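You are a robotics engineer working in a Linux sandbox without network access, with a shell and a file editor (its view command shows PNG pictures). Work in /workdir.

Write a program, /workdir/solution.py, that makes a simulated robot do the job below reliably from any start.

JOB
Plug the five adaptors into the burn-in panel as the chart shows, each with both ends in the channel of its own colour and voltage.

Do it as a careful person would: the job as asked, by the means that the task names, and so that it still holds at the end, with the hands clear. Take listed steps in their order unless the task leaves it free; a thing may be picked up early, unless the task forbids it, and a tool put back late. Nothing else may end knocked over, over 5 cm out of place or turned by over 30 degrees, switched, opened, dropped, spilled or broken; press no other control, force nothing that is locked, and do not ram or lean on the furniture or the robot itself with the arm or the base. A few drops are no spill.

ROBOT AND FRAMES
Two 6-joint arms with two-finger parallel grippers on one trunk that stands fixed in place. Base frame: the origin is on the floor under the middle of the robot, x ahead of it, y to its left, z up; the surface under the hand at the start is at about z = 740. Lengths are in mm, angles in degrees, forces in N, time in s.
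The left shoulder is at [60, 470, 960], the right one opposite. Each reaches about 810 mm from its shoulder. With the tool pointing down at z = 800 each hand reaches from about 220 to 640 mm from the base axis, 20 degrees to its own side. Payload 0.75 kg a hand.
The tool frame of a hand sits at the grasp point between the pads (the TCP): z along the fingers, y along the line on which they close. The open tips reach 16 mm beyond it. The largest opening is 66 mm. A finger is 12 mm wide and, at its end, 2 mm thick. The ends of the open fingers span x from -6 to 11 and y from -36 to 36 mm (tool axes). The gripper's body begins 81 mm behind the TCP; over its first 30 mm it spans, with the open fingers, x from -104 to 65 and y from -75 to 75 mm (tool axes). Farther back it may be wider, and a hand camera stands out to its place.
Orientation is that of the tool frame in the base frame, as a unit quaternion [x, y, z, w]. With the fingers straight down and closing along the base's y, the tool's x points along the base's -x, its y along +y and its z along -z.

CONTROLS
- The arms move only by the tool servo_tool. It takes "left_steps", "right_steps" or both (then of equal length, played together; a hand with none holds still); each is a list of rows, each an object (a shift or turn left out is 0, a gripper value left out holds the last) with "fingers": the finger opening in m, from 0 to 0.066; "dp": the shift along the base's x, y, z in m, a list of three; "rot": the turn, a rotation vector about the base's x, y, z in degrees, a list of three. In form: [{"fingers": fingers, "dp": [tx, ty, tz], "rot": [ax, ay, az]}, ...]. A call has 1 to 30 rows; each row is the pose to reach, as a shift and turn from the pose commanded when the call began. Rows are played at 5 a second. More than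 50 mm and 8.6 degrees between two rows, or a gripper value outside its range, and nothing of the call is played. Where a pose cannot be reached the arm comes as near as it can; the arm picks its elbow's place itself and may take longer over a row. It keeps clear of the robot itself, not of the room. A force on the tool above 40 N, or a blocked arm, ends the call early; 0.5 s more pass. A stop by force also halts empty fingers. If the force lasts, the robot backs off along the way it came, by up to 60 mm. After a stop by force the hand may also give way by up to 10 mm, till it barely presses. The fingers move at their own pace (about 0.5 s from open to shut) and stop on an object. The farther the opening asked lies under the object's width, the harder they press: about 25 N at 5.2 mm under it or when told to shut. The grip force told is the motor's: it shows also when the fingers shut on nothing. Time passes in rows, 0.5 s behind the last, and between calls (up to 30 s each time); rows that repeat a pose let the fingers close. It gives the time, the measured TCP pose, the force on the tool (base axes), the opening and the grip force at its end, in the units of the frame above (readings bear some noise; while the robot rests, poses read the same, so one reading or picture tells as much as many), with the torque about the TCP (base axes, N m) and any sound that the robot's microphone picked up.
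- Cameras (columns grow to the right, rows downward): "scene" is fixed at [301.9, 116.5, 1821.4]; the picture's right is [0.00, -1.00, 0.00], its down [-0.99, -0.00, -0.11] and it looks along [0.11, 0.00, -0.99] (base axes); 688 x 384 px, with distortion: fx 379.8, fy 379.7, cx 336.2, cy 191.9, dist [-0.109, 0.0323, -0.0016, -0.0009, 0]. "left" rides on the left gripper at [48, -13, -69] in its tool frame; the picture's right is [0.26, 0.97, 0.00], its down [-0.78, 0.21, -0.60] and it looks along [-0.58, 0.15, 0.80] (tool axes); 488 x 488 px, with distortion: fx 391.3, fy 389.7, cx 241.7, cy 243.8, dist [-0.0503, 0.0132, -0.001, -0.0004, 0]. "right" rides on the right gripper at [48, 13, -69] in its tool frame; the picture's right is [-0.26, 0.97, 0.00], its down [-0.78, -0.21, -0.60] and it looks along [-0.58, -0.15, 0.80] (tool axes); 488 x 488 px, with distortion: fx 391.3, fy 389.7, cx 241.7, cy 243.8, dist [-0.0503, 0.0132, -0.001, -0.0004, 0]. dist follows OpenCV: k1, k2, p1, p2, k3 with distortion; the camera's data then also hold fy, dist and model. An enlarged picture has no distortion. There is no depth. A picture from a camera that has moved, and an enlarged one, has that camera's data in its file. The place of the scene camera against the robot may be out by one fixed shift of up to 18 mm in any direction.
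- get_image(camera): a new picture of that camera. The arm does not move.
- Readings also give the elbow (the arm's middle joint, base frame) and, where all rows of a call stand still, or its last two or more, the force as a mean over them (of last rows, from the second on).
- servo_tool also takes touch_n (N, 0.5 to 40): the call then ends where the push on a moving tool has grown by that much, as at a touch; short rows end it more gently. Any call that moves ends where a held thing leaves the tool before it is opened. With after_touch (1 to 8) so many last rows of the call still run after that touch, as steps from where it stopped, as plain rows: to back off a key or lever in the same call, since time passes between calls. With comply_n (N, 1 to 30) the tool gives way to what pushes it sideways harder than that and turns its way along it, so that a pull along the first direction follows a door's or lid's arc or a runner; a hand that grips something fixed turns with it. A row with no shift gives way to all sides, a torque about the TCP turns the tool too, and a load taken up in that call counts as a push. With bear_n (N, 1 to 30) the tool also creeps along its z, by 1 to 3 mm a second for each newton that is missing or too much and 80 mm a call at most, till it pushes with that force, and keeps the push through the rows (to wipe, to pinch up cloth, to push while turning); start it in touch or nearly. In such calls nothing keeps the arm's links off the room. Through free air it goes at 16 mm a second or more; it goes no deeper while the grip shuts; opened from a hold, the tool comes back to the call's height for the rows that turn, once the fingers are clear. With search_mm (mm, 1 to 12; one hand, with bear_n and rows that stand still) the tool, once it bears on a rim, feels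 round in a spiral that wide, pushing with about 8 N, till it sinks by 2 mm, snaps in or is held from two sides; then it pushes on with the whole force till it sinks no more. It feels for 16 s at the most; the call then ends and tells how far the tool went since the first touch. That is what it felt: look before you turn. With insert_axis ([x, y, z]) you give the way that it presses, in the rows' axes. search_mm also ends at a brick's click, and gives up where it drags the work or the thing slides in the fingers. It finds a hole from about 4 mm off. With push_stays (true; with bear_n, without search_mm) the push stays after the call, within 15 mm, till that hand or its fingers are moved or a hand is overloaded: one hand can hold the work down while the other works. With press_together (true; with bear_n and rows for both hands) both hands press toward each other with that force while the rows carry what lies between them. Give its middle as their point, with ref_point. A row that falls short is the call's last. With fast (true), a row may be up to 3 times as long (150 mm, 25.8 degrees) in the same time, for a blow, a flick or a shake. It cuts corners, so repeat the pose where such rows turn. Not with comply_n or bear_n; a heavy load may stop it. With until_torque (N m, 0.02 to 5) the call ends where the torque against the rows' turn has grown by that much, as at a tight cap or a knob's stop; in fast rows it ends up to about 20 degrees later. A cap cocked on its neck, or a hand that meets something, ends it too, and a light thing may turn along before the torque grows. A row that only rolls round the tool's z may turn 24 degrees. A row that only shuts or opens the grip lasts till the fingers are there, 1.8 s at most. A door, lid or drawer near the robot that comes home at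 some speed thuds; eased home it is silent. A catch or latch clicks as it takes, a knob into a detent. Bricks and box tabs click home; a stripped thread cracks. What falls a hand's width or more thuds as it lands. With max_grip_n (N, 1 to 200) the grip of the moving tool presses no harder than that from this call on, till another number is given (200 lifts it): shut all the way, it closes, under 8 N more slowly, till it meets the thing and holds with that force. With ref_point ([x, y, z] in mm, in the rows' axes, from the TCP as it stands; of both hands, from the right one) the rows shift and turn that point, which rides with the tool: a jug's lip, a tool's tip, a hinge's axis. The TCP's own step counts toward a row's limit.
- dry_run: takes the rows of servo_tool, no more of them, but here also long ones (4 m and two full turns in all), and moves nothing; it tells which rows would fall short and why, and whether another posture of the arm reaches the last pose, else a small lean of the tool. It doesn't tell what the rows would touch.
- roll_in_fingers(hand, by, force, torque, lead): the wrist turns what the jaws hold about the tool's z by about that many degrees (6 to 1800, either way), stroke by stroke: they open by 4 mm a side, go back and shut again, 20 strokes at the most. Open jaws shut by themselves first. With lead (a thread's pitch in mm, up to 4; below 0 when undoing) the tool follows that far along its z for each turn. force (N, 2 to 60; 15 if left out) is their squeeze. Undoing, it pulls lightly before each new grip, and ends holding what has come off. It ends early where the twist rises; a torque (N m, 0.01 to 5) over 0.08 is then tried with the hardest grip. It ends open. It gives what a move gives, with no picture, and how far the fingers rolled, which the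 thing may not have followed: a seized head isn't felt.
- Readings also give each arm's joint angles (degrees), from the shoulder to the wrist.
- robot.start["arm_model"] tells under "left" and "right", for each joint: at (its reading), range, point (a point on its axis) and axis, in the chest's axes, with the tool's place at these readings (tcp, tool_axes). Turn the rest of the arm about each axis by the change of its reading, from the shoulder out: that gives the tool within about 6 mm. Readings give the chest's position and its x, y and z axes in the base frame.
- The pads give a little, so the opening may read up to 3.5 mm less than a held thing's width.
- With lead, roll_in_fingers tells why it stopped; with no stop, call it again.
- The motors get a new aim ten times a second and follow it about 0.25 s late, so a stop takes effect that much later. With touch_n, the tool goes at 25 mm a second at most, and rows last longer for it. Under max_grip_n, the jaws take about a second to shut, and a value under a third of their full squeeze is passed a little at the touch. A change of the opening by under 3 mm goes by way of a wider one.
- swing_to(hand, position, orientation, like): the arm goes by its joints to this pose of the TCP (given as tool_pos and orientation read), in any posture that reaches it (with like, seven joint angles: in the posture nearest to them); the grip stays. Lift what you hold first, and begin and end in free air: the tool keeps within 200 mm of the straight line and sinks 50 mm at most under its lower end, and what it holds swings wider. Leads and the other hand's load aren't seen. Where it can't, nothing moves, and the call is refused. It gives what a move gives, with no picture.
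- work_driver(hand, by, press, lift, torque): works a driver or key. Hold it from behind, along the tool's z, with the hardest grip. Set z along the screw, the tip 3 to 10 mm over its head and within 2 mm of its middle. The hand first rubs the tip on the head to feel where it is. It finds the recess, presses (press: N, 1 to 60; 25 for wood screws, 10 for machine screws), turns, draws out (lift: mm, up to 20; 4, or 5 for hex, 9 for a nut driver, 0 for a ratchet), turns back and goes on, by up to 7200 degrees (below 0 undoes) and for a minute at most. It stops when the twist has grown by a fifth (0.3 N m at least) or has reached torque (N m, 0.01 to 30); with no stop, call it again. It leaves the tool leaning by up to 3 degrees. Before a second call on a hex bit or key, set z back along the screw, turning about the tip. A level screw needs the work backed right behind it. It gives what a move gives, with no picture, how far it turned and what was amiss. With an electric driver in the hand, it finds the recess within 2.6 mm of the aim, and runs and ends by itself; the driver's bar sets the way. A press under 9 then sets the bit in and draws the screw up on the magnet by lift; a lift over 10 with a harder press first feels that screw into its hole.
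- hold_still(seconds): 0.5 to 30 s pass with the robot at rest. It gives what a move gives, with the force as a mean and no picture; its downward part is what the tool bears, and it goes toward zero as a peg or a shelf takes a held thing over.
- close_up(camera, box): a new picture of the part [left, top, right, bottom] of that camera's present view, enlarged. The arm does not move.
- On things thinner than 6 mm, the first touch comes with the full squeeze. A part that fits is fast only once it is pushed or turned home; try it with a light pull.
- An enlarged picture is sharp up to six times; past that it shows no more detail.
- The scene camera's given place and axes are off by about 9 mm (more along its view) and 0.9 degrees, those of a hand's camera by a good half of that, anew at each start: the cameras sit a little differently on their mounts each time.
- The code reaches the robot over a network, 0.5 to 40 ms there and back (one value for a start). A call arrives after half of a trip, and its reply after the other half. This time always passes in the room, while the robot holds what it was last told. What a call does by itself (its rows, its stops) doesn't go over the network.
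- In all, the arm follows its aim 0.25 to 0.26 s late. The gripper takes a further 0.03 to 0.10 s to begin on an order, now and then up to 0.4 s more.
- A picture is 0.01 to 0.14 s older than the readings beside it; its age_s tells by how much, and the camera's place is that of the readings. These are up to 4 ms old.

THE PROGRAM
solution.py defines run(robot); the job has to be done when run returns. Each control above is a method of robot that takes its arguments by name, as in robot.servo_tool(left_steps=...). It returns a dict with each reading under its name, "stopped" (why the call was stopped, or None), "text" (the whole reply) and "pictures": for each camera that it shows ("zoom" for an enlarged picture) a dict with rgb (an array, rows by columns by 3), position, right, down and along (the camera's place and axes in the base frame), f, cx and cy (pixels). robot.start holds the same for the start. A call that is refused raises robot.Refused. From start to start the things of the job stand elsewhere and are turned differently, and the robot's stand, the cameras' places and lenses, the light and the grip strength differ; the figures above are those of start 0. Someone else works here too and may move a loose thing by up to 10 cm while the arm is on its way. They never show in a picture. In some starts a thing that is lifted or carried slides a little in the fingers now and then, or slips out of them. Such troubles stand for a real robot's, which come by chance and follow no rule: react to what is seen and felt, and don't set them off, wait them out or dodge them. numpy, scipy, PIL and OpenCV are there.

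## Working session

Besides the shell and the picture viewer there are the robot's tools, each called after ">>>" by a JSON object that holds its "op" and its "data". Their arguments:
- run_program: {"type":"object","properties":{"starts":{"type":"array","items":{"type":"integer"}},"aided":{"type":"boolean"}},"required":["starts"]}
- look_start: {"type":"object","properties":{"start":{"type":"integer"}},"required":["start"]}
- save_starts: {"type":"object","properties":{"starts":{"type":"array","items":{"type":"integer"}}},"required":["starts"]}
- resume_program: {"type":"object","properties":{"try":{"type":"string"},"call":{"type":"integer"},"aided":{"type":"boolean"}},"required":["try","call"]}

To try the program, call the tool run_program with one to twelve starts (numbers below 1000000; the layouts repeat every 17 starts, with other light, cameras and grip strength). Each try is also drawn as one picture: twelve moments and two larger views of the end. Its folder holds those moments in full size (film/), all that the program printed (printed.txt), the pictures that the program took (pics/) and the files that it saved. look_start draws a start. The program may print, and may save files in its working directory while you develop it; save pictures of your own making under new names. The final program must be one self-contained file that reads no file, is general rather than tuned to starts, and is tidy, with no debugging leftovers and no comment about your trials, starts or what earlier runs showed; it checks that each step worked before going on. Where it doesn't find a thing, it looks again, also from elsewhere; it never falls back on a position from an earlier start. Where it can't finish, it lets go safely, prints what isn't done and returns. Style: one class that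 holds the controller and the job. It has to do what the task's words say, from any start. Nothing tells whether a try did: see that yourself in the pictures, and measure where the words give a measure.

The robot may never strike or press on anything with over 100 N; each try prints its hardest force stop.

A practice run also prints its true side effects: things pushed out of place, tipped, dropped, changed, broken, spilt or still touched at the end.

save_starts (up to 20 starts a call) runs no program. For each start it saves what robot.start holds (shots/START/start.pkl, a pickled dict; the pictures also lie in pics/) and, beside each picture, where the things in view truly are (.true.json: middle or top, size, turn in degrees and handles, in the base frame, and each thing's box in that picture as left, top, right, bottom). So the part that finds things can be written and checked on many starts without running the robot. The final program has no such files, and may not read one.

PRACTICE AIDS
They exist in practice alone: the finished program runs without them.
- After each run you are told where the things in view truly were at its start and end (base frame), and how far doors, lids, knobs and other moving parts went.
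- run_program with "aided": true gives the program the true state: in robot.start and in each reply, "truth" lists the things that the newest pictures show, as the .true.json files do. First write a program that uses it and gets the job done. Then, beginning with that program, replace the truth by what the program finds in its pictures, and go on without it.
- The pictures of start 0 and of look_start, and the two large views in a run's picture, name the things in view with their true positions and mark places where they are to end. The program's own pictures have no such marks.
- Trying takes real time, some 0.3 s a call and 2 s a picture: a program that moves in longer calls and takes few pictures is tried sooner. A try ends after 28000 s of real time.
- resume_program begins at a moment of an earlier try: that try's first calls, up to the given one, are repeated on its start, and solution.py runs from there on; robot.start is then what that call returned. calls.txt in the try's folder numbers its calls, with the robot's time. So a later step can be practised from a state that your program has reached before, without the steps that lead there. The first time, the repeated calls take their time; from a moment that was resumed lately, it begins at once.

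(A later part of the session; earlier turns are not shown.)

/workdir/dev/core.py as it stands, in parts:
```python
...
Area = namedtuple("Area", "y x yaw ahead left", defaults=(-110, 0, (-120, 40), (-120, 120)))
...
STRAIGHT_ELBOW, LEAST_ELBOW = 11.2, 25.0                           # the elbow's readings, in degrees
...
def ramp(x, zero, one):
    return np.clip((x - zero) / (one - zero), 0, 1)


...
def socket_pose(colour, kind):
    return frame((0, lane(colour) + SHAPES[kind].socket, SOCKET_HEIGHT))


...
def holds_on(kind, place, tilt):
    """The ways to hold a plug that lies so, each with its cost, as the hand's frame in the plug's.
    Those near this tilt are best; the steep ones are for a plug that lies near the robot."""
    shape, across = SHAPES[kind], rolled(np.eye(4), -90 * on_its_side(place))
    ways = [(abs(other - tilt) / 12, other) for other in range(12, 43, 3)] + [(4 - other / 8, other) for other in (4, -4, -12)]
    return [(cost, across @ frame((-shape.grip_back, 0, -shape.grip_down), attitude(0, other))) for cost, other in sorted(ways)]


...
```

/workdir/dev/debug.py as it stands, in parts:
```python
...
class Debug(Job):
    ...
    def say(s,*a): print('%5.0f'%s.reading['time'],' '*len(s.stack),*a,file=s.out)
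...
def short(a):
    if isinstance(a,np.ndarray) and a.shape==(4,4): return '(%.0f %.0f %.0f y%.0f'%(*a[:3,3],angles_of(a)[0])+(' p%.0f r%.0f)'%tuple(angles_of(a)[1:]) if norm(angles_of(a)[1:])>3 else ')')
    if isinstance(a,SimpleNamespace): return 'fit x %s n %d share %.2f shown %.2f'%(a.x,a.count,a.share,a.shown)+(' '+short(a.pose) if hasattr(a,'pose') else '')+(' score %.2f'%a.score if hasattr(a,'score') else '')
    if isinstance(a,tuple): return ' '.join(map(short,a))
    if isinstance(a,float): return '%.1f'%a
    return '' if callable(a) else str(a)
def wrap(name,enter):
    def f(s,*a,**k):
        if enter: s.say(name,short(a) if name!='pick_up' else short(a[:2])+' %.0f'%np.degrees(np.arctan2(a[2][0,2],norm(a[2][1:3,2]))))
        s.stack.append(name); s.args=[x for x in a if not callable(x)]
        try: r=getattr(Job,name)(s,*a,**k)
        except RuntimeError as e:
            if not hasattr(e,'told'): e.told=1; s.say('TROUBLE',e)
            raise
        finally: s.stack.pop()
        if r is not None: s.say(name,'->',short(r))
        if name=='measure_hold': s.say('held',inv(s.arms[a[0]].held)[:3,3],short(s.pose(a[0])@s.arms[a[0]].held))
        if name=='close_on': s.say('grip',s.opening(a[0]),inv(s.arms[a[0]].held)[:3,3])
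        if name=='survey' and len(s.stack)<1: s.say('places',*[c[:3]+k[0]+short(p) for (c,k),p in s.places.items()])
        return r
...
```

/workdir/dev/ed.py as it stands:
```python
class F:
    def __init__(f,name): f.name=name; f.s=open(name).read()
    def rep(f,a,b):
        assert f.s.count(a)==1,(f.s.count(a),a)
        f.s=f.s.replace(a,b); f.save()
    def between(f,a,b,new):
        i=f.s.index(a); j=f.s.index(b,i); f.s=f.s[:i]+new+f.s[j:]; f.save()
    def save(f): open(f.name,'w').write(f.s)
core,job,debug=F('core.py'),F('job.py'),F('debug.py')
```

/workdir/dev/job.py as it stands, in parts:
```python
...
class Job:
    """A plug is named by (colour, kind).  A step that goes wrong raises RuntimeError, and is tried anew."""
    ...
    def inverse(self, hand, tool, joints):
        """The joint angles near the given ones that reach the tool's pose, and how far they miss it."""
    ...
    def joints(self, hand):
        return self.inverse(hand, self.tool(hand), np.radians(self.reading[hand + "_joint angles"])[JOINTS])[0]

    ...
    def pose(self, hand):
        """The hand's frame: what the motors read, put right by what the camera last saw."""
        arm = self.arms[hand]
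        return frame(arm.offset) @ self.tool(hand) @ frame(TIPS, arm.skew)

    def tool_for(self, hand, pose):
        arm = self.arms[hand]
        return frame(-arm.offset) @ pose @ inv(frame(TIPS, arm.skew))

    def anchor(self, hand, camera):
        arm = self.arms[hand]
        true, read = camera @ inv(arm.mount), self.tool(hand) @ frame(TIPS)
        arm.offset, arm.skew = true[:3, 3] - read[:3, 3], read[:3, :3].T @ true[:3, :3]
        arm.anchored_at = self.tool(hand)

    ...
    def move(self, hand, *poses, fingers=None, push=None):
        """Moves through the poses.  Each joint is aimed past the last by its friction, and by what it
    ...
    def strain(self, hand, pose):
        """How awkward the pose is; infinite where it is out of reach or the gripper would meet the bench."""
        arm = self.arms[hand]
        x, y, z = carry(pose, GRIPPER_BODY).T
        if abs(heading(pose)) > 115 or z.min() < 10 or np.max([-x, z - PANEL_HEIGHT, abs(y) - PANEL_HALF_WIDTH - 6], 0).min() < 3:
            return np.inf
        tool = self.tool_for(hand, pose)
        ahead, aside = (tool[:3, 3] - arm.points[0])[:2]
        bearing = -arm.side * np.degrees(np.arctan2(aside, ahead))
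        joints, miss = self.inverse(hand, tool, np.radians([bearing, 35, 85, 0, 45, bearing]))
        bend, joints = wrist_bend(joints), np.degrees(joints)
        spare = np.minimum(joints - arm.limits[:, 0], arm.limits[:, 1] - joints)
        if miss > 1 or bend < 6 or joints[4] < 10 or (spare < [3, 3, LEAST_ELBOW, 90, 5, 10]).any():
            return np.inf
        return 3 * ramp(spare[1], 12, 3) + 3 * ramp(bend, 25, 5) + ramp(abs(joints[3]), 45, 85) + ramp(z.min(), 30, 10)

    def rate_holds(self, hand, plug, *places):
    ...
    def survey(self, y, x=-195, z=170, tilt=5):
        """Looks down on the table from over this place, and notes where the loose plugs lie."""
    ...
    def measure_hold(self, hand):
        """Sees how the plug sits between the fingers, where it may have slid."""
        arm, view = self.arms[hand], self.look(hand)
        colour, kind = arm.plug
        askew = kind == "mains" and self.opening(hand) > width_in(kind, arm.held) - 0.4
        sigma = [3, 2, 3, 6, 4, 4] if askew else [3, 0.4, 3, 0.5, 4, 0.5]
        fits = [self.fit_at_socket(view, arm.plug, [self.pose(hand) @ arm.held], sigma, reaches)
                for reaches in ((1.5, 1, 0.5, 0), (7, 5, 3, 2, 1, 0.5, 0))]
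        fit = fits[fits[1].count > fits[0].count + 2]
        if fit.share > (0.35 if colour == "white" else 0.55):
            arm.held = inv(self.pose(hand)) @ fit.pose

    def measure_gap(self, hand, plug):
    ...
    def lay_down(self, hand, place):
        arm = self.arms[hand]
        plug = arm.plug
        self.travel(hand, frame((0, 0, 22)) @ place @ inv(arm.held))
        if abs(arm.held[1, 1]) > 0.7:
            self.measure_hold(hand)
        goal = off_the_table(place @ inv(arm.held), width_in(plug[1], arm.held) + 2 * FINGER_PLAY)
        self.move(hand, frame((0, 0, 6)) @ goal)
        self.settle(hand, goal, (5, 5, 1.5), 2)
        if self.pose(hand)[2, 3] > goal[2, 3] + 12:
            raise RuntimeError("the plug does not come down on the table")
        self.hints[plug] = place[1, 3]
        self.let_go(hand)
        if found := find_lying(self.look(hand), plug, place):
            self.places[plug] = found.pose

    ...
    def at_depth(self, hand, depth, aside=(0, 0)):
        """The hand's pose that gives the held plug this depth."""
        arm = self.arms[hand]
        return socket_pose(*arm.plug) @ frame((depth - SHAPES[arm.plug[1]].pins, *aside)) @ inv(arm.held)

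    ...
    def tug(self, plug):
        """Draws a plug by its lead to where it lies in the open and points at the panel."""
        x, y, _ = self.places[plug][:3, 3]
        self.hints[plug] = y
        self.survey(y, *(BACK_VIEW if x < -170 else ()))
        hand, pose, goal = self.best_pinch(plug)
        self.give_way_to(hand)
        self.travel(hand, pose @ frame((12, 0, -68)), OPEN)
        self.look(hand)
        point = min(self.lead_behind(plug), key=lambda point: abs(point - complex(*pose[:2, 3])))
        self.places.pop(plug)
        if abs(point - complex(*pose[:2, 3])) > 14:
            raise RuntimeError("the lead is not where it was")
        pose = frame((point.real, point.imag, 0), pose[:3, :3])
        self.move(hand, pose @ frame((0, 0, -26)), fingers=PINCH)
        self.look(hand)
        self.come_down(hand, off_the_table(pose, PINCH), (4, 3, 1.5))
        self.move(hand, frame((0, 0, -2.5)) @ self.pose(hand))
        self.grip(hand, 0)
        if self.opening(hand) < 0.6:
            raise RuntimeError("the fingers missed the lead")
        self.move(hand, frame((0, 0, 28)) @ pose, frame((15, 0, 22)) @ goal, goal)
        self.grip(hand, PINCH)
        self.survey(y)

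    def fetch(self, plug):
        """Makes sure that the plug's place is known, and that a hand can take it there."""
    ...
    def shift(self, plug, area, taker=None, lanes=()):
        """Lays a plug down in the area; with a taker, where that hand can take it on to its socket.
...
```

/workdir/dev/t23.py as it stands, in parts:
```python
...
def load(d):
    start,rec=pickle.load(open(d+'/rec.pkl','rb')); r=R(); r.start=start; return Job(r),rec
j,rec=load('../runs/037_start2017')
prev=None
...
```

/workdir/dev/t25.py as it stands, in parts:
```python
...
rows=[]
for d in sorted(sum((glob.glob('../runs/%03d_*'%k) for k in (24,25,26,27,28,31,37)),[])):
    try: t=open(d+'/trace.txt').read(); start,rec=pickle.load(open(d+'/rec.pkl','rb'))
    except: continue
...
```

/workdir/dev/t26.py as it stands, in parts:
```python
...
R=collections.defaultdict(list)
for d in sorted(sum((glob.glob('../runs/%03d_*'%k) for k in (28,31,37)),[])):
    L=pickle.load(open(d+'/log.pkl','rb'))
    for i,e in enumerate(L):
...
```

```bash
cd /workdir/dev; cat > e41.py <<'E'
from ed import *
job.rep('''        return 3 * ramp(spare[1], 12, 3) + 3 * ramp(bend, 25, 5) + ramp(abs(joints[3]), 45, 85) + ramp(z.min(), 30, 10)
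''','''        return (3 * ramp(spare[1], 12, 3) + 2.5 * ramp(joints[2], 52, LEAST_ELBOW) + 3 * ramp(bend, 25, 5)
                + ramp(abs(joints[3]), 45, 85) + ramp(z.min(), 30, 10))
''')
job.rep('''        """Sees how the plug sits between the fingers, where it may have slid."""''','''        """Sees how the plug sits between the fingers, where it may have slid; tells whether it could."""''')
job.rep('''        if fit.share > (0.35 if colour == "white" else 0.55):
            arm.held = inv(self.pose(hand)) @ fit.pose
''','''        if seen := fit.share > (0.35 if colour == "white" else 0.55):
            arm.held = inv(self.pose(hand)) @ fit.pose
        return seen
''')
job.rep('''            self.measure_hold(hand)
            self.move(hand, self.at_depth(hand, -12), self.at_depth(hand, -7))
            self.measure_hold(hand)
''','''            if not self.measure_hold(hand) and self.setbacks % 3 < 2:
                raise RuntimeError("the plug has turned in the fingers")
            self.move(hand, self.at_depth(hand, -12), self.at_depth(hand, -7))
            self.measure_hold(hand)
''')
job.rep('''            self.survey(y)
            return self.shift(plug, Area(y), hand)
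''','''            if self.setbacks % 2 == 0:          # after a setback, the last view from close by counts for more
                self.survey(y)
            return self.shift(plug, Area(y), hand)
''')
debug.rep("        if r is not None: s.say(name,'->',short(r))","        if r is not None and not (name=='measure_hold' and r): s.say(name,'->',short(r))")
E
python e41.py; cat core.py job.py debug.py > ../solution.py; python lint.py
cat > t27.py <<'E'
exec(open('core.py').read()); exec(open('job.py').read())
import pickle,glob,sys
np.set_printoptions(suppress=True,precision=1,linewidth=220)
class R: pass
for d in ('037_start2017','031_start2000','037_start2016','031_start1014'):
    start,rec=pickle.load(open('../runs/'+d+'/rec.pkl','rb')); r=R(); r.start=start; j=Job(r)
    L=pickle.load(open('../runs/'+d+'/log.pkl','rb'))
    e=[e for e in L if e['tag']=='pick_up' and e['args'][1]==('yellow','load')][0]
    rd=min((x[3] for x in rec),key=lambda rd:abs(rd['time']-e['time'])); j.reading.update(rd); a=j.arms['right']; a.mount=e['mount']; j.anchor('right',e['camera'])
    place=L[[x is e for x in L].index(True)-1]['places'].get(('yellow','load'))
    place=[x['places'][('yellow','load')] for x in L if ('yellow','load') in x['places'] and x['time']<=e['time']+3][-1]
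    S=socket_pose('yellow','load'); print(d,place[:3,3],a.offset)
    for c,h in sorted(holds_on('load',place,25),key=lambda w:w[1][0,2]):
        t=np.degrees(np.arctan2(h[0,2],norm(h[1:3,2])))
        q=np.degrees(j.inverse('right',j.tool_for('right',S@h),np.radians([50,35,85,0,45,50]))[0])
        if t>15: print('   tilt %.0f cost %.2f place %.2f socket %.2f elbow %.0f'%(t,c,j.strain('right',place@h),j.strain('right',S@h),q[2]))
E
python t27.py
```

```text
undefined {'EXPERIMENT'}
no attr set()
unused {'_', 'npic'}
037_start2017 [ -64.2 -294.1    6.4] [-547.  -122.5 -740.2]
   tilt 18 cost 0.58 place 0.00 socket inf elbow 14
   tilt 21 cost 0.33 place 0.00 socket inf elbow 28
   tilt 24 cost 0.08 place 0.00 socket 3.50 elbow 35
   tilt 27 cost 0.17 place 0.00 socket 2.23 elbow 41
   tilt 30 cost 0.42 place 0.00 socket 1.25 elbow 45
   tilt 33 cost 0.67 place 0.11 socket 0.48 elbow 49
   tilt 36 cost 0.92 place 0.23 socket 0.00 elbow 52
   tilt 39 cost 1.17 place 0.55 socket 0.00 elbow 55
   tilt 42 cost 1.42 place 1.16 socket 0.08 elbow 58
031_start2000 [ -64.1 -294.2    6.4] [-547.6 -123.  -740.1]
   tilt 18 cost 0.58 place 0.00 socket inf elbow 15
   tilt 21 cost 0.33 place 0.00 socket 4.95 elbow 29
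   tilt 24 cost 0.08 place 0.00 socket 3.28 elbow 36
   tilt 27 cost 0.17 place 0.00 socket 2.07 elbow 42
   tilt 30 cost 0.42 place 0.02 socket 1.14 elbow 46
   tilt 33 cost 0.67 place 0.14 socket 0.40 elbow 50
   tilt 36 cost 0.92 place 0.27 socket 0.00 elbow 53
   tilt 39 cost 1.17 place 0.70 socket 0.00 elbow 56
   tilt 42 cost 1.42 place 1.31 socket 0.11 elbow 58
037_start2016 [ -46.6 -316.4    6.4] [-540.6 -130.1 -739.4]
   tilt 18 cost 0.58 place inf socket inf elbow 26
   tilt 21 cost 0.33 place inf socket 3.54 elbow 35
   tilt 24 cost 0.08 place inf socket 2.13 elbow 41
   tilt 27 cost 0.17 place 1.92 socket 1.05 elbow 45
   tilt 30 cost 0.42 place inf socket 0.25 elbow 49
   tilt 33 cost 0.67 place inf socket 0.00 elbow 53
   tilt 36 cost 0.92 place inf socket 0.00 elbow 56
   tilt 39 cost 1.17 place inf socket 0.00 elbow 59
   tilt 42 cost 1.42 place inf socket 0.04 elbow 61
031_start1014 [ -64.2 -294.1    6.5] [-547.4 -122.5 -740.3]
   tilt 18 cost 0.58 place 0.00 socket inf elbow 9
   tilt 21 cost 0.33 place 0.00 socket inf elbow 28
   tilt 24 cost 0.08 place 0.00 socket 3.51 elbow 35
   tilt 27 cost 0.17 place 0.00 socket 2.25 elbow 41
   tilt 30 cost 0.42 place 0.00 socket 1.28 elbow 45
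   tilt 33 cost 0.67 place 0.12 socket 0.51 elbow 49
   tilt 36 cost 0.92 place 0.24 socket 0.00 elbow 52
   tilt 39 cost 1.17 place 0.53 socket 0.00 elbow 55
   tilt 42 cost 1.42 place 1.14 socket 0.09 elbow 58
```

>>> {"op": "run_program", "data": {"starts": [2013,2017,2018,2019,2020,2021,2022,2023,2024,2025,2026,2027]}}

```text
start 2013: the program ran to its end; ended at 644 s after 600 calls; force stops 0; side effects: none; picture: runs/038_start2013/film.png
truly, at the start (base frame, mm): adaptor lead middle [302.0, 184.0, 743.0]; mains adaptor middle [411.0, 258.0, 752.0], turned -66.0 degrees; barrel plug middle [441.0, 214.0, 746.0], turned -71.0 degrees; adaptor lead middle [307.0, 356.0, 743.0]; mains adaptor middle [441.0, 371.0, 752.0], turned -96.0 degrees; barrel plug middle [439.0, 319.0, 746.0], turned -96.0 degrees; adaptor lead middle [312.0, 64.0, 743.0]; mains adaptor middle [441.0, 21.0, 752.0], turned -119.0 degrees; barrel plug middle [418.0, -25.0, 746.0], turned -120.0 degrees; adaptor lead middle [320.0, -77.0, 743.0]; mains adaptor middle [449.0, -115.0, 752.0], turned -118.0 degrees; barrel plug middle [428.0, -162.0, 746.0], turned -118.0 degrees; adaptor lead middle [336.0, 97.0, 744.0]; mains adaptor middle [457.0, 157.0, 752.0], turned -76.0 degrees; barrel plug middle [474.0, 108.0, 746.0], turned -76.0 degrees; bus bar middle [358.0, -375.0, 755.0], turned -90.0 degrees
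truly, at the end (base frame, mm): adaptor lead middle [399.0, 381.0, 767.0]; mains adaptor middle [527.0, 408.0, 795.0], turned -90.0 degrees; barrel plug middle [531.0, 348.0, 795.0], turned -90.0 degrees; adaptor lead middle [400.0, 265.0, 767.0]; mains adaptor middle [527.0, 284.0, 795.0], turned -89.0 degrees; barrel plug middle [531.0, 224.0, 795.0], turned -90.0 degrees; adaptor lead middle [402.0, 138.0, 763.0]; mains adaptor middle [527.0, 160.0, 795.0], turned -89.0 degrees; barrel plug middle [531.0, 100.0, 795.0], turned -89.0 degrees; adaptor lead middle [399.0, 10.0, 766.0]; mains adaptor middle [527.0, 36.0, 795.0], turned -89.0 degrees; barrel plug middle [531.0, -24.0, 795.0], turned -91.0 degrees; adaptor lead middle [402.0, -107.0, 767.0]; mains adaptor middle [527.0, -88.0, 795.0], turned -91.0 degrees; barrel plug middle [531.0, -148.0, 795.0], turned -90.0 degrees; bus bar middle [358.0, -375.0, 755.0], turned -90.0 degrees
All five adaptors are plugged in.

start 2017: the program ran to its end; ended at 547 s after 493 calls; force stops 0; side effects: none; picture: runs/038_start2017/film.png
truly, at the start (base frame, mm): adaptor lead middle [292.0, 213.0, 744.0]; mains adaptor middle [421.0, 248.0, 752.0], turned -84.0 degrees; barrel plug middle [430.0, 197.0, 746.0], turned -88.0 degrees; adaptor lead middle [276.0, 379.0, 743.0]; mains adaptor middle [406.0, 414.0, 752.0], turned -86.0 degrees; barrel plug middle [413.0, 363.0, 746.0], turned -86.0 degrees; adaptor lead middle [316.0, 52.0, 743.0]; mains adaptor middle [440.0, -2.0, 752.0], turned -125.0 degrees; barrel plug middle [414.0, -46.0, 746.0], turned -125.0 degrees; adaptor lead middle [344.0, -99.0, 743.0]; mains adaptor middle [478.0, -111.0, 752.0], turned -106.0 degrees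; barrel plug middle [467.0, -162.0, 746.0], turned -107.0 degrees; adaptor lead middle [330.0, 176.0, 743.0]; mains adaptor middle [460.0, 138.0, 752.0], turned -118.0 degrees; barrel plug middle [439.0, 91.0, 746.0], turned -118.0 degrees
truly, at the end (base frame, mm): adaptor lead middle [399.0, 382.0, 767.0]; mains adaptor middle [527.0, 408.0, 795.0], turned -90.0 degrees; barrel plug middle [531.0, 348.0, 795.0], turned -90.0 degrees; adaptor lead middle [399.0, 248.0, 766.0]; mains adaptor middle [527.0, 284.0, 795.0], turned -89.0 degrees; barrel plug middle [531.0, 224.0, 795.0], turned -90.0 degrees; adaptor lead middle [399.0, 137.0, 768.0]; mains adaptor middle [527.0, 160.0, 795.0], turned -90.0 degrees; barrel plug middle [531.0, 100.0, 795.0], turned -89.0 degrees; adaptor lead middle [399.0, 13.0, 766.0]; mains adaptor middle [527.0, 36.0, 795.0], turned -90.0 degrees; barrel plug middle [531.0, -24.0, 795.0], turned -90.0 degrees; adaptor lead middle [400.0, -123.0, 765.0]; mains adaptor middle [527.0, -88.0, 795.0], turned -91.0 degrees; barrel plug middle [531.0, -148.0, 795.0], turned -90.0 degrees; bus bar middle [358.0, -375.0, 755.0], turned -90.0 degrees
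black mains: the plug has moved
yellow load: the plug has moved
yellow load: the plug has moved
All five adaptors are plugged in.

start 2018: the program ran to its end; ended at 507 s after 475 calls; force stops 0; side effects: none; picture: runs/038_start2018/film.png
truly, at the start (base frame, mm): adaptor lead middle [310.0, 210.0, 743.0]; mains adaptor middle [441.0, 245.0, 752.0], turned -87.0 degrees; barrel plug middle [448.0, 194.0, 746.0], turned -87.0 degrees; adaptor lead middle [320.0, 359.0, 743.0]; mains adaptor middle [450.0, 393.0, 752.0], turned -87.0 degrees; barrel plug middle [457.0, 342.0, 746.0], turned -87.0 degrees; adaptor lead middle [287.0, -36.0, 743.0]; mains adaptor middle [409.0, 23.0, 752.0], turned -76.0 degrees; barrel plug middle [425.0, -26.0, 746.0], turned -76.0 degrees; adaptor lead middle [346.0, -142.0, 743.0]; mains adaptor middle [474.0, -100.0, 752.0], turned -83.0 degrees; barrel plug middle [483.0, -151.0, 746.0], turned -83.0 degrees; adaptor lead middle [315.0, 91.0, 743.0]; mains adaptor middle [442.0, 137.0, 752.0], turned -82.0 degrees; barrel plug middle [453.0, 86.0, 746.0], turned -82.0 degrees
truly, at the end (base frame, mm): adaptor lead middle [399.0, 382.0, 767.0]; mains adaptor middle [527.0, 408.0, 795.0], turned -90.0 degrees; barrel plug middle [531.0, 348.0, 795.0], turned -90.0 degrees; adaptor lead middle [399.0, 261.0, 767.0]; mains adaptor middle [527.0, 284.0, 795.0], turned -89.0 degrees; barrel plug middle [531.0, 224.0, 795.0], turned -90.0 degrees; adaptor lead middle [399.0, 135.0, 767.0]; mains adaptor middle [527.0, 160.0, 795.0], turned -89.0 degrees; barrel plug middle [531.0, 100.0, 795.0], turned -89.0 degrees; adaptor lead middle [399.0, 8.0, 766.0]; mains adaptor middle [527.0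, 36.0, 795.0], turned -90.0 degrees; barrel plug middle [531.0, -24.0, 795.0], turned -90.0 degrees; adaptor lead middle [399.0, -113.0, 767.0]; mains adaptor middle [527.0, -88.0, 795.0], turned -90.0 degrees; barrel plug middle [531.0, -148.0, 795.0], turned -90.0 degrees; bus bar middle [358.0, -375.0, 755.0], turned -90.0 degrees
All five adaptors are plugged in.

start 2019: the program ran to its end; ended at 546 s after 493 calls; force stops 0; side effects: none; picture: runs/038_start2019/film.png
truly, at the start (base frame, mm): adaptor lead middle [289.0, 189.0, 744.0]; mains adaptor middle [399.0, 264.0, 752.0], turned -62.0 degrees; barrel plug middle [421.0, 226.0, 746.0], turned -64.0 degrees; adaptor lead middle [319.0, 325.0, 743.0]; mains adaptor middle [418.0, 416.0, 752.0], turned -59.0 degrees; barrel plug middle [448.0, 373.0, 746.0], turned -59.0 degrees; adaptor lead middle [301.0, -11.0, 745.0]; mains adaptor middle [444.0, 30.0, 752.0], turned -94.0 degrees; barrel plug middle [413.0, 6.0, 746.0], turned -65.0 degrees; adaptor lead middle [365.0, -213.0, 743.0]; mains adaptor middle [461.0, -118.0, 752.0], turned -57.0 degrees; barrel plug middle [492.0, -160.0, 746.0], turned -57.0 degrees; adaptor lead middle [338.0, 169.0, 744.0]; mains adaptor middle [473.0, 170.0, 752.0], turned -101.0 degrees; barrel plug middle [467.0, 118.0, 746.0], turned -101.0 degrees
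truly, at the end (base frame, mm): adaptor lead middle [399.0, 381.0, 766.0]; mains adaptor middle [527.0, 408.0, 795.0], turned -90.0 degrees; barrel plug middle [531.0, 348.0, 795.0], turned -90.0 degrees; adaptor lead middle [399.0, 264.0, 767.0]; mains adaptor middle [527.0, 284.0, 795.0], turned -90.0 degrees; barrel plug middle [530.0, 224.0, 795.0], turned -89.0 degrees; adaptor lead middle [399.0, 131.0, 767.0]; mains adaptor middle [527.0, 160.0, 795.0], turned -89.0 degrees; barrel plug middle [531.0, 100.0, 795.0], turned -89.0 degrees; adaptor lead middle [399.0, 9.0, 767.0]; mains adaptor middle [527.0, 36.0, 795.0], turned -89.0 degrees; barrel plug middle [531.0, -24.0, 795.0], turned -91.0 degrees; adaptor lead middle [400.0, -132.0, 766.0]; mains adaptor middle [527.0, -88.0, 795.0], turned -90.0 degrees; barrel plug middle [531.0, -148.0, 795.0], turned -90.0 degrees; bus bar middle [358.0, -375.0, 755.0], turned -90.0 degrees
All five adaptors are plugged in.

start 2020: the program ran to its end; ended at 529 s after 504 calls; force stops 0; side effects: none; picture: runs/038_start2020/film.png
truly, at the start (base frame, mm): adaptor lead middle [317.0, 301.0, 743.0]; mains adaptor middle [447.0, 267.0, 752.0], turned -116.0 degrees; barrel plug middle [427.0, 219.0, 746.0], turned -116.0 degrees; adaptor lead middle [325.0, 442.0, 743.0]; mains adaptor middle [459.0, 426.0, 752.0], turned -109.0 degrees; barrel plug middle [446.0, 375.0, 746.0], turned -109.0 degrees; adaptor lead middle [275.0, 25.0, 743.0]; mains adaptor middle [408.0, 46.0, 752.0], turned -93.0 degrees; barrel plug middle [410.0, -6.0, 746.0], turned -93.0 degrees; adaptor lead middle [343.0, -111.0, 743.0]; mains adaptor middle [474.0, -78.0, 752.0], turned -87.0 degrees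; barrel plug middle [480.0, -130.0, 746.0], turned -87.0 degrees; adaptor lead middle [300.0, 141.0, 743.0]; mains adaptor middle [435.0, 146.0, 752.0], turned -99.0 degrees; barrel plug middle [430.0, 95.0, 746.0], turned -99.0 degrees
truly, at the end (base frame, mm): adaptor lead middle [399.0, 383.0, 767.0]; mains adaptor middle [527.0, 408.0, 795.0], turned -90.0 degrees; barrel plug middle [531.0, 348.0, 795.0], turned -90.0 degrees; adaptor lead middle [399.0, 250.0, 766.0]; mains adaptor middle [527.0, 284.0, 795.0], turned -90.0 degrees; barrel plug middle [531.0, 224.0, 795.0], turned -90.0 degrees; adaptor lead middle [399.0, 138.0, 767.0]; mains adaptor middle [527.0, 160.0, 795.0], turned -90.0 degrees; barrel plug middle [531.0, 100.0, 795.0], turned -89.0 degrees; adaptor lead middle [399.0, 9.0, 767.0]; mains adaptor middle [527.0, 36.0, 795.0], turned -89.0 degrees; barrel plug middle [531.0, -24.0, 795.0], turned -90.0 degrees; adaptor lead middle [401.0, -135.0, 766.0]; mains adaptor middle [527.0, -88.0, 795.0], turned -90.0 degrees; barrel plug middle [531.0, -148.0, 795.0], turned -90.0 degrees; bus bar middle [358.0, -375.0, 755.0], turned -90.0 degrees
yellow mains: the plug slipped out of the fingers
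All five adaptors are plugged in.

start 2021: the program ran to its end; ended at 598 s after 535 calls; force stops 0; side effects: none; picture: runs/038_start2021/film.png
truly, at the start (base frame, mm): adaptor lead middle [358.0, 270.0, 743.0]; mains adaptor middle [489.0, 303.0, 752.0], turned -87.0 degrees; barrel plug middle [495.0, 251.0, 746.0], turned -88.0 degrees; adaptor lead middle [366.0, 445.0, 743.0]; mains adaptor middle [494.0, 407.0, 752.0], turned -118.0 degrees; barrel plug middle [473.0, 359.0, 746.0], turned -118.0 degrees; adaptor lead middle [345.0, -56.0, 744.0]; mains adaptor middle [434.0, 45.0, 752.0], turned -53.0 degrees; barrel plug middle [468.0, 6.0, 746.0], turned -53.0 degrees; adaptor lead middle [308.0, -110.0, 743.0]; mains adaptor middle [442.0, -110.0, 752.0], turned -100.0 degrees; barrel plug middle [436.0, -162.0, 746.0], turned -100.0 degrees; adaptor lead middle [341.0, 152.0, 743.0]; mains adaptor middle [469.0, 196.0, 752.0], turned -83.0 degrees; barrel plug middle [479.0, 144.0, 746.0], turned -83.0 degrees; bus bar middle [358.0, -375.0, 755.0], turned -90.0 degrees
truly, at the end (base frame, mm): adaptor lead middle [399.0, 382.0, 767.0]; mains adaptor middle [527.0, 408.0, 795.0], turned -90.0 degrees; barrel plug middle [531.0, 348.0, 795.0], turned -90.0 degrees; adaptor lead middle [399.0, 253.0, 766.0]; mains adaptor middle [527.0, 284.0, 795.0], turned -90.0 degrees; barrel plug middle [531.0, 224.0, 795.0], turned -89.0 degrees; adaptor lead middle [399.0, 131.0, 766.0]; mains adaptor middle [527.0, 160.0, 795.0], turned -90.0 degrees; barrel plug middle [531.0, 100.0, 795.0], turned -89.0 degrees; adaptor lead middle [412.0, 11.0, 765.0]; mains adaptor middle [527.0, 36.0, 795.0], turned -90.0 degrees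; barrel plug middle [531.0, -24.0, 795.0], turned -91.0 degrees; adaptor lead middle [399.0, -121.0, 765.0]; mains adaptor middle [527.0, -88.0, 795.0], turned -90.0 degrees; barrel plug middle [531.0, -148.0, 795.0], turned -90.0 degrees; bus bar middle [358.0, -375.0, 755.0], turned -90.0 degrees
All five adaptors are plugged in.

start 2022: the program ran to its end; ended at 495 s after 455 calls; force stops 0; side effects: none; picture: runs/038_start2022/film.png
truly, at the start (base frame, mm): adaptor lead middle [296.0, 289.0, 743.0]; mains adaptor middle [429.0, 309.0, 752.0], turned -93.0 degrees; barrel plug middle [430.0, 257.0, 746.0], turned -93.0 degrees; adaptor lead middle [289.0, 396.0, 743.0]; mains adaptor middle [422.0, 412.0, 752.0], turned -95.0 degrees; barrel plug middle [422.0, 360.0, 746.0], turned -95.0 degrees; adaptor lead middle [312.0, 23.0, 744.0]; mains adaptor middle [448.0, 15.0, 752.0], turned -102.0 degrees; barrel plug middle [437.0, -35.0, 746.0], turned -104.0 degrees; adaptor lead middle [343.0, -113.0, 743.0]; mains adaptor middle [473.0, -148.0, 752.0], turned -117.0 degrees; barrel plug middle [453.0, -196.0, 746.0], turned -117.0 degrees; adaptor lead middle [332.0, 78.0, 743.0]; mains adaptor middle [432.0, 167.0, 752.0], turned -60.0 degrees; barrel plug middle [462.0, 124.0, 746.0], turned -60.0 degrees
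truly, at the end (base frame, mm): adaptor lead middle [399.0, 382.0, 767.0]; mains adaptor middle [527.0, 408.0, 795.0], turned -90.0 degrees; barrel plug middle [531.0, 348.0, 795.0], turned -90.0 degrees; adaptor lead middle [399.0, 248.0, 767.0]; mains adaptor middle [527.0, 284.0, 795.0], turned -90.0 degrees; barrel plug middle [531.0, 224.0, 795.0], turned -89.0 degrees; adaptor lead middle [399.0, 135.0, 768.0]; mains adaptor middle [527.0, 160.0, 795.0], turned -90.0 degrees; barrel plug middle [531.0, 100.0, 795.0], turned -89.0 degrees; adaptor lead middle [399.0, 11.0, 767.0]; mains adaptor middle [527.0, 36.0, 795.0], turned -90.0 degrees; barrel plug middle [531.0, -24.0, 795.0], turned -91.0 degrees; adaptor lead middle [429.0, -114.0, 763.0]; mains adaptor middle [527.0, -88.0, 795.0], turned -90.0 degrees; barrel plug middle [531.0, -148.0, 795.0], turned -90.0 degrees; bus bar middle [358.0, -375.0, 755.0], turned -90.0 degrees
All five adaptors are plugged in.

start 2023: the program ran to its end; ended at 593 s after 533 calls; force stops 0; side effects: none; picture: runs/038_start2023/film.png
truly, at the start (base frame, mm): adaptor lead middle [330.0, 246.0, 744.0]; mains adaptor middle [463.0, 264.0, 752.0], turned -92.0 degrees; barrel plug middle [464.0, 212.0, 746.0], turned -93.0 degrees; adaptor lead middle [336.0, 315.0, 744.0]; mains adaptor middle [439.0, 401.0, 752.0], turned -59.0 degrees; barrel plug middle [468.0, 357.0, 746.0], turned -65.0 degrees; adaptor lead middle [334.0, 52.0, 743.0]; mains adaptor middle [465.0, 21.0, 752.0], turned -114.0 degrees; barrel plug middle [446.0, -28.0, 746.0], turned -116.0 degrees; adaptor lead middle [290.0, -140.0, 743.0]; mains adaptor middle [411.0, -82.0, 752.0], turned -76.0 degrees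; barrel plug middle [427.0, -131.0, 746.0], turned -76.0 degrees; adaptor lead middle [317.0, 123.0, 744.0]; mains adaptor middle [455.0, 137.0, 752.0], turned -92.0 degrees; barrel plug middle [447.0, 86.0, 746.0], turned -97.0 degrees
truly, at the end (base frame, mm): adaptor lead middle [402.0, 393.0, 765.0]; mains adaptor middle [527.0, 408.0, 795.0], turned -90.0 degrees; barrel plug middle [531.0, 348.0, 795.0], turned -90.0 degrees; adaptor lead middle [401.0, 253.0, 766.0]; mains adaptor middle [527.0, 284.0, 795.0], turned -89.0 degrees; barrel plug middle [531.0, 224.0, 795.0], turned -89.0 degrees; adaptor lead middle [399.0, 134.0, 767.0]; mains adaptor middle [527.0, 160.0, 795.0], turned -89.0 degrees; barrel plug middle [531.0, 100.0, 795.0], turned -89.0 degrees; adaptor lead middle [399.0, 9.0, 767.0]; mains adaptor middle [527.0, 36.0, 795.0], turned -89.0 degrees; barrel plug middle [531.0, -24.0, 795.0], turned -91.0 degrees; adaptor lead middle [399.0, -115.0, 766.0]; mains adaptor middle [527.0, -88.0, 795.0], turned -91.0 degrees; barrel plug middle [531.0, -148.0, 795.0], turned -90.0 degrees; bus bar middle [358.0, -375.0, 755.0], turned -90.0 degrees
All five adaptors are plugged in.

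start 2024: the program ran to its end; ended at 489 s after 446 calls; force stops 0; side effects: none; picture: runs/038_start2024/film.png
truly, at the start (base frame, mm): adaptor lead middle [360.0, 326.0, 743.0]; mains adaptor middle [487.0, 282.0, 752.0], turned -121.0 degrees; barrel plug middle [463.0, 235.0, 746.0], turned -121.0 degrees; adaptor lead middle [335.0, 433.0, 743.0]; mains adaptor middle [470.0, 429.0, 752.0], turned -103.0 degrees; barrel plug middle [462.0, 378.0, 746.0], turned -103.0 degrees; adaptor lead middle [304.0, -24.0, 743.0]; mains adaptor middle [425.0, 35.0, 752.0], turned -75.0 degrees; barrel plug middle [442.0, -14.0, 746.0], turned -76.0 degrees; adaptor lead middle [294.0, -97.0, 744.0]; mains adaptor middle [428.0, -122.0, 752.0], turned -113.0 degrees; barrel plug middle [410.0, -170.0, 746.0], turned -114.0 degrees; adaptor lead middle [342.0, 116.0, 743.0]; mains adaptor middle [471.0, 154.0, 752.0], turned -86.0 degrees; barrel plug middle [479.0, 102.0, 746.0], turned -86.0 degrees; bus bar middle [358.0, -375.0, 755.0], turned -90.0 degrees
truly, at the end (base frame, mm): adaptor lead middle [399.0, 381.0, 767.0]; mains adaptor middle [527.0, 408.0, 795.0], turned -90.0 degrees; barrel plug middle [531.0, 348.0, 795.0], turned -90.0 degrees; adaptor lead middle [400.0, 262.0, 766.0]; mains adaptor middle [527.0, 284.0, 795.0], turned -90.0 degrees; barrel plug middle [531.0, 224.0, 795.0], turned -89.0 degrees; adaptor lead middle [399.0, 135.0, 767.0]; mains adaptor middle [527.0, 160.0, 795.0], turned -90.0 degrees; barrel plug middle [531.0, 100.0, 795.0], turned -90.0 degrees; adaptor lead middle [399.0, 8.0, 767.0]; mains adaptor middle [527.0, 36.0, 795.0], turned -90.0 degrees; barrel plug middle [530.0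, -24.0, 795.0], turned -90.0 degrees; adaptor lead middle [399.0, -125.0, 767.0]; mains adaptor middle [527.0, -88.0, 795.0], turned -91.0 degrees; barrel plug middle [531.0, -148.0, 795.0], turned -90.0 degrees; bus bar middle [358.0, -375.0, 755.0], turned -90.0 degrees
All five adaptors are plugged in.

start 2025: the program ran to its end; ended at 564 s after 509 calls; force stops 0; side effects: none; picture: runs/038_start2025/film.png
truly, at the start (base frame, mm): adaptor lead middle [315.0, 326.0, 743.0]; mains adaptor middle [448.0, 302.0, 752.0], turned -112.0 degrees; barrel plug middle [432.0, 252.0, 746.0], turned -112.0 degrees; adaptor lead middle [355.0, 354.0, 744.0]; mains adaptor middle [469.0, 426.0, 752.0], turned -70.0 degrees; barrel plug middle [491.0, 379.0, 746.0], turned -69.0 degrees; adaptor lead middle [314.0, -27.0, 743.0]; mains adaptor middle [442.0, 23.0, 752.0], turned -79.0 degrees; barrel plug middle [449.0, -28.0, 746.0], turned -84.0 degrees; adaptor lead middle [310.0, -99.0, 744.0]; mains adaptor middle [444.0, -95.0, 752.0], turned -99.0 degrees; barrel plug middle [440.0, -147.0, 746.0], turned -100.0 degrees; adaptor lead middle [309.0, 169.0, 743.0]; mains adaptor middle [441.0, 196.0, 752.0], turned -90.0 degrees; barrel plug middle [445.0, 145.0, 746.0], turned -90.0 degrees
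truly, at the end (base frame, mm): adaptor lead middle [411.0, 349.0, 763.0]; mains adaptor middle [527.0, 408.0, 795.0], turned -90.0 degrees; barrel plug middle [531.0, 348.0, 795.0], turned -89.0 degrees; adaptor lead middle [425.0, 300.0, 769.0]; mains adaptor middle [527.0, 284.0, 795.0], turned -90.0 degrees; barrel plug middle [531.0, 224.0, 795.0], turned -90.0 degrees; adaptor lead middle [399.0, 135.0, 766.0]; mains adaptor middle [527.0, 160.0, 795.0], turned -89.0 degrees; barrel plug middle [531.0, 100.0, 795.0], turned -89.0 degrees; adaptor lead middle [399.0, 10.0, 767.0]; mains adaptor middle [527.0, 36.0, 795.0], turned -90.0 degrees; barrel plug middle [531.0, -24.0, 795.0], turned -90.0 degrees; adaptor lead middle [400.0, -130.0, 766.0]; mains adaptor middle [527.0, -88.0, 795.0], turned -91.0 degrees; barrel plug middle [531.0, -148.0, 795.0], turned -91.0 degrees; bus bar middle [358.0, -375.0, 755.0], turned -90.0 degrees
blue load: the plug is not where it was
All five adaptors are plugged in.

start 2026: the program ran to its end; ended at 516 s after 471 calls; force stops 0; side effects: none; picture: runs/038_start2026/film.png
truly, at the start (base frame, mm): adaptor lead middle [360.0, 270.0, 743.0]; mains adaptor middle [492.0, 297.0, 752.0], turned -90.0 degrees; barrel plug middle [496.0, 245.0, 746.0], turned -90.0 degrees; adaptor lead middle [324.0, 384.0, 743.0]; mains adaptor middle [453.0, 420.0, 752.0], turned -86.0 degrees; barrel plug middle [461.0, 369.0, 746.0], turned -86.0 degrees; adaptor lead middle [341.0, -20.0, 743.0]; mains adaptor middle [473.0, 6.0, 752.0], turned -90.0 degrees; barrel plug middle [477.0, -46.0, 746.0], turned -90.0 degrees; adaptor lead middle [270.0, -134.0, 743.0]; mains adaptor middle [402.0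, -107.0, 752.0], turned -90.0 degrees; barrel plug middle [406.0, -159.0, 746.0], turned -90.0 degrees; adaptor lead middle [336.0, 129.0, 743.0]; mains adaptor middle [471.0, 127.0, 752.0], turned -103.0 degrees; barrel plug middle [463.0, 75.0, 746.0], turned -103.0 degrees
truly, at the end (base frame, mm): adaptor lead middle [399.0, 383.0, 767.0]; mains adaptor middle [527.0, 408.0, 795.0], turned -90.0 degrees; barrel plug middle [531.0, 348.0, 795.0], turned -90.0 degrees; adaptor lead middle [399.0, 252.0, 767.0]; mains adaptor middle [527.0, 284.0, 795.0], turned -90.0 degrees; barrel plug middle [531.0, 224.0, 795.0], turned -90.0 degrees; adaptor lead middle [399.0, 137.0, 767.0]; mains adaptor middle [527.0, 160.0, 795.0], turned -89.0 degrees; barrel plug middle [531.0, 100.0, 795.0], turned -89.0 degrees; adaptor lead middle [399.0, 9.0, 767.0]; mains adaptor middle [527.0, 36.0, 795.0], turned -90.0 degrees; barrel plug middle [531.0, -24.0, 795.0], turned -91.0 degrees; adaptor lead middle [400.0, -132.0, 767.0]; mains adaptor middle [527.0, -88.0, 795.0], turned -90.0 degrees; barrel plug middle [531.0, -148.0, 795.0], turned -91.0 degrees; bus bar middle [358.0, -375.0, 755.0], turned -90.0 degrees
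All five adaptors are plugged in.

start 2027: the program ran to its end; ended at 647 s after 627 calls; force stops 0; side effects: none; picture: runs/038_start2027/film.png
truly, at the start (base frame, mm): adaptor lead middle [270.0, 238.0, 744.0]; mains adaptor middle [404.0, 255.0, 752.0], turned -96.0 degrees; barrel plug middle [404.0, 203.0, 746.0], turned -94.0 degrees; adaptor lead middle [355.0, 307.0, 743.0]; mains adaptor middle [478.0, 371.0, 752.0], turned -73.0 degrees; barrel plug middle [489.0, 319.0, 746.0], turned -70.0 degrees; adaptor lead middle [312.0, -26.0, 743.0]; mains adaptor middle [431.0, 37.0, 752.0], turned -74.0 degrees; barrel plug middle [449.0, -12.0, 746.0], turned -74.0 degrees; adaptor lead middle [272.0, -113.0, 743.0]; mains adaptor middle [402.0, -78.0, 752.0], turned -87.0 degrees; barrel plug middle [409.0, -129.0, 746.0], turned -87.0 degrees; adaptor lead middle [361.0, 139.0, 743.0]; mains adaptor middle [491.0, 172.0, 752.0], turned -88.0 degrees; barrel plug middle [497.0, 120.0, 746.0], turned -88.0 degrees
truly, at the end (base frame, mm): adaptor lead middle [399.0, 381.0, 767.0]; mains adaptor middle [527.0, 408.0, 795.0], turned -90.0 degrees; barrel plug middle [531.0, 348.0, 795.0], turned -89.0 degrees; adaptor lead middle [399.0, 261.0, 767.0]; mains adaptor middle [527.0, 284.0, 795.0], turned -89.0 degrees; barrel plug middle [531.0, 224.0, 795.0], turned -89.0 degrees; adaptor lead middle [399.0, 133.0, 767.0]; mains adaptor middle [527.0, 160.0, 795.0], turned -89.0 degrees; barrel plug middle [531.0, 99.0, 795.0], turned -88.0 degrees; adaptor lead middle [399.0, 9.0, 767.0]; mains adaptor middle [527.0, 36.0, 795.0], turned -89.0 degrees; barrel plug middle [531.0, -24.0, 795.0], turned -90.0 degrees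; adaptor lead middle [399.0, -110.0, 767.0]; mains adaptor middle [527.0, -88.0, 795.0], turned -91.0 degrees; barrel plug middle [531.0, -148.0, 795.0], turned -91.0 degrees; bus bar middle [358.0, -375.0, 755.0], turned -90.0 degrees
All five adaptors are plugged in.
```

```bash
cd /workdir/dev; cp core.py core_v10.py; cp job.py job_v10.py; grep -n -B9 -A3 TROUBLE ../runs/038_start2017/trace.txt | cut -c1-170; echo; grep -n -B14 -A6 TROUBLE ../runs/038_start2025/trace.txt | cut -c1-170; sed -i 's/(24,25,26,27,28,31,37)/(38,)/' t25.py; python t25.py 2>/dev/null | sed -n '1,12p;31,50p'
```

```text
336-  359  plug_in black mains
337-  359   survey -127.0
338-  362    look 73 l 361 0.99  [-194.9 -124.9  163.4] d [ 1.2  0.9 -1.7] [ 0.  -1.   1.1]
339-  362   free_spot -> (-149 -119 12 y0)
340-  362   pick_up right black mains 18
341-  366    MISS left [-200.  270.  190.] [ 3.7 -1.9  9.6] [-0.7 -0.1  1.2] [12.7, -8.1, 0.0, 119.1, 2.1, 69.6, 14.2]
342-  368    MISS right [-141.6 -117.4   70. ] [  2.8 -11.4 -19.3] [-2.8  0.3  0.1] [60.4, 52.6, 0.0, 57.1, -22.3, 66.6, 102.6]
343-  368    look 74 r 133 0.98  [-139.8 -127.5   50.5] d [-1.   1.4 -0.3] [0.5 2.7 0.3]
344-  368    found fit x [-1.4  0.4  1.2  0.  -0.  -0.1] n 48 share 0.59 shown 1.00 (-89 -139 12 y-34) score 2.27
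345:  368    TROUBLE the plug has moved
346-  368  recover 
347-  370   MISS right [-162.2 -124.7  114.6] [-0.5  7.8 -2. ] [ 0.4 -0.3  0.1] [63.0, 47.3, 0.0, 55.1, -21.7, 73.9, 102.3]
348-  370  plug_in black mains
--
458-  484   confirm left yellow mains
459-  484     look 94 l 141 1.0  [-62.4 -99.1 104. ] d [-0.3 -0.4 -0.5] [ 0.1 -0.5  0.1]
460-  484    measure_gap -> -0.4
461-  484  plug_in yellow load
462-  484   pick_up right yellow load 30
463-  487    MISS left [-200.  270.  190.] [-0.9 -0.1  9.2] [-0.7 -0.3  1.3] [12.5, -9.1, 0.0, 120.6, 1.7, 68.8, 14.9]
464-  490    look 95 r 0 0.0 UNANCHORED [-155.1 -375.6   52.3] d [0. 0. 0.] [ 0. -0. -0.]
465-  490    found fit x [-4.9  1.5 -2.5 -0.   5.7  2.6] n 40 share 0.82 shown 1.00 (-88 -380 9 y-33) score 2.57
466-  491    look 96 r 0 0.0 UNANCHORED [-112.9 -366.1   28.5] d [0. 0. 0.] [0. 0. 0.]
467:  491    TROUBLE the plug has moved
468-  491  recover 
469-  493  survey -310
470-  495   look 97 r 63 0.97  [-190.8 -306.6  170.1] d [2.9 1.2 0.1] [ 0.2 -1.2  0.1]
471-  495  places yell(-95 -384 7 y-34)
472-  495  plug_in yellow load
473-  495   pick_up right yellow load 36
474-  498    MISS right [-148.4 -348.5   52. ] [-0.8 -5.5  3.2] [-0.6 -0.2  0.9] [53.1, 28.8, 0.0, 109.3, -46.7, 54.2, 116.2]
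475-  498    look 98 r 0 0.0 UNANCHORED [-149.3 -354.    55.2] d [0. 0. 0.] [-0.  0.  0.]
476-  498    found fit x [-5.2  3.4 -0.1 -0.  -1.7  2.7] n 23 share 0.61 shown 1.00 (-69 -389 9 y-30) score 1.90
477:  498    TROUBLE the plug has moved
478-  498  recover 
479-  499  plug_in yellow load
480-  499   pick_up right yellow load 36

235-  283    MISS left [-111.    50.    29.5] [-0.8  5.7 -5.1] [0.9 0.4 0.2] [41.8, 32.4, 0.0, 100.4, -14.9, 38.7, 53.1]
236-  283     look 64 l 75 1.0  [-109.9   58.4   25.9] d [1.9 2.7 1.5] [ 1.  -1.1 -0.1]
237-  283    held [-22.3   0.1  -4.3] (-88 58 31 y-0)
238-  287    look 65 l 216 1.0  [-139.1   45.5   70.9] d [ 0.2 -0.3 -0.3] [-0.   0.1  0.5]
239-  287    found fit x [-0.4 -0.1  0.3 -0.   0.   0.1] n 74 share 0.80 shown 1.00 (-89 49 12 y0) score 2.55
240-  287  plug_in blue load
241-  287   pick_up left blue load 18
242-  290    MISS left [-109.9  238.1   65. ] [-3.  -5.   5.5] [-0.9  0.2 -0.2] [17.7, 11.2, 0.0, 127.4, -4.7, 22.9, 17.1]
243-  290    look 66 l 225 1.0  [-114.8  230.2   69.7] d [-1.8 -2.9 -0.8] [-0.5  0.8 -0.2]
244-  290    found None
245-  291    look 67 l 158 1.0  [-108.7  259.5   63.9] d [-0.3 -1.3 -0.5] [0.  0.  0.3]
246-  291    found None
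247-  293    look 68 l 229 1.0  [-108.3  223.    65.6] d [0.8 1.4 0.4] [ 0.1 -0.  -0.2]
248-  293    found None
249:  293    TROUBLE the plug is not where it was
250-  293  recover 
251-  293  survey 230
252-  295   look 69 l 262 1.0  [-192.5  229.6  171.4] d [0.5 2.5 0.5] [ 0.4 -0.1  0.3]
253-  295  places blum(-60 302 12 y34) blam(-84 -104 12 y11) blal(-82 -157 7 y7) yell(-95 -379 6 y-4) yelm(-87 -322 12 y-1) whil(-101 -14 7 y-42) whim(-89 49 12 y0) blul(
254-  295  plug_in blue load
255-  295   pick_up left blue load 24
(40.2, 1, 'right', 'yellow', 'load', '27', '038_start2026')
(42.0, 1, 'right', 'yellow', 'load', '24', '038_start2019')
(42.3, 1, 'right', 'yellow', 'load', '27', '038_start2022')
(45.0, 1, 'right', 'yellow', 'load', '27', '038_start2027')
(45.3, 1, 'right', 'yellow', 'load', '27', '038_start2021')
(45.9, 1, 'right', 'yellow', 'load', '24', '038_start2013')
(45.9, 1, 'right', 'yellow', 'load', '27', '038_start2023')
(45.9, 1, 'right', 'yellow', 'load', '27', '038_start2024')
(46.8, 1, 'right', 'yellow', 'load', '30', '038_start2020')
(49.0, 1, 'right', 'yellow', 'load', '27', '038_start2025')
(52.4, 1, 'right', 'yellow', 'load', '27', '038_start2018')
(52.6, 1, 'right', 'yellow', 'load', '36', '038_start2017')
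0 45 3 0.0 1.0
45 55 12 0.0 1.0
55 65 10 0.0 1.0
65 80 26 0.19 1.77
80 100 42 0.14 1.4
100 140 27 0.11 1.26
white mains 12 112.0 0.25 1.58 [1, 1, 1, 1, 1, 2, 3, 5]
white load 12 106.0 0.0 1.0 [1, 1, 1, 1, 1, 1, 1, 1]
blue mains 12 97.0 0.25 1.5 [1, 1, 1, 1, 1, 2, 2, 5]
blue load 12 88.0 0.17 1.67 [1, 1, 1, 1, 1, 1, 5, 5]
black mains 12 85.0 0.0 1.0 [1, 1, 1, 1, 1, 1, 1, 1]
black load 12 73.0 0.42 2.67 [1, 1, 1, 2, 2, 4, 5, 12]
yellow mains 12 56.0 0.0 1.0 [1, 1, 1, 1, 1, 1, 1, 1]
yellow load 12 46.0 0.0 1.0 [1, 1, 1, 1, 1, 1, 1, 1]
red mains 12 71.0 0.0 1.0 [1, 1, 1, 1, 1, 1, 1, 1]
red load 12 82.0 0.08 1.25 [1, 1, 1, 1, 1, 1, 1, 4]
```

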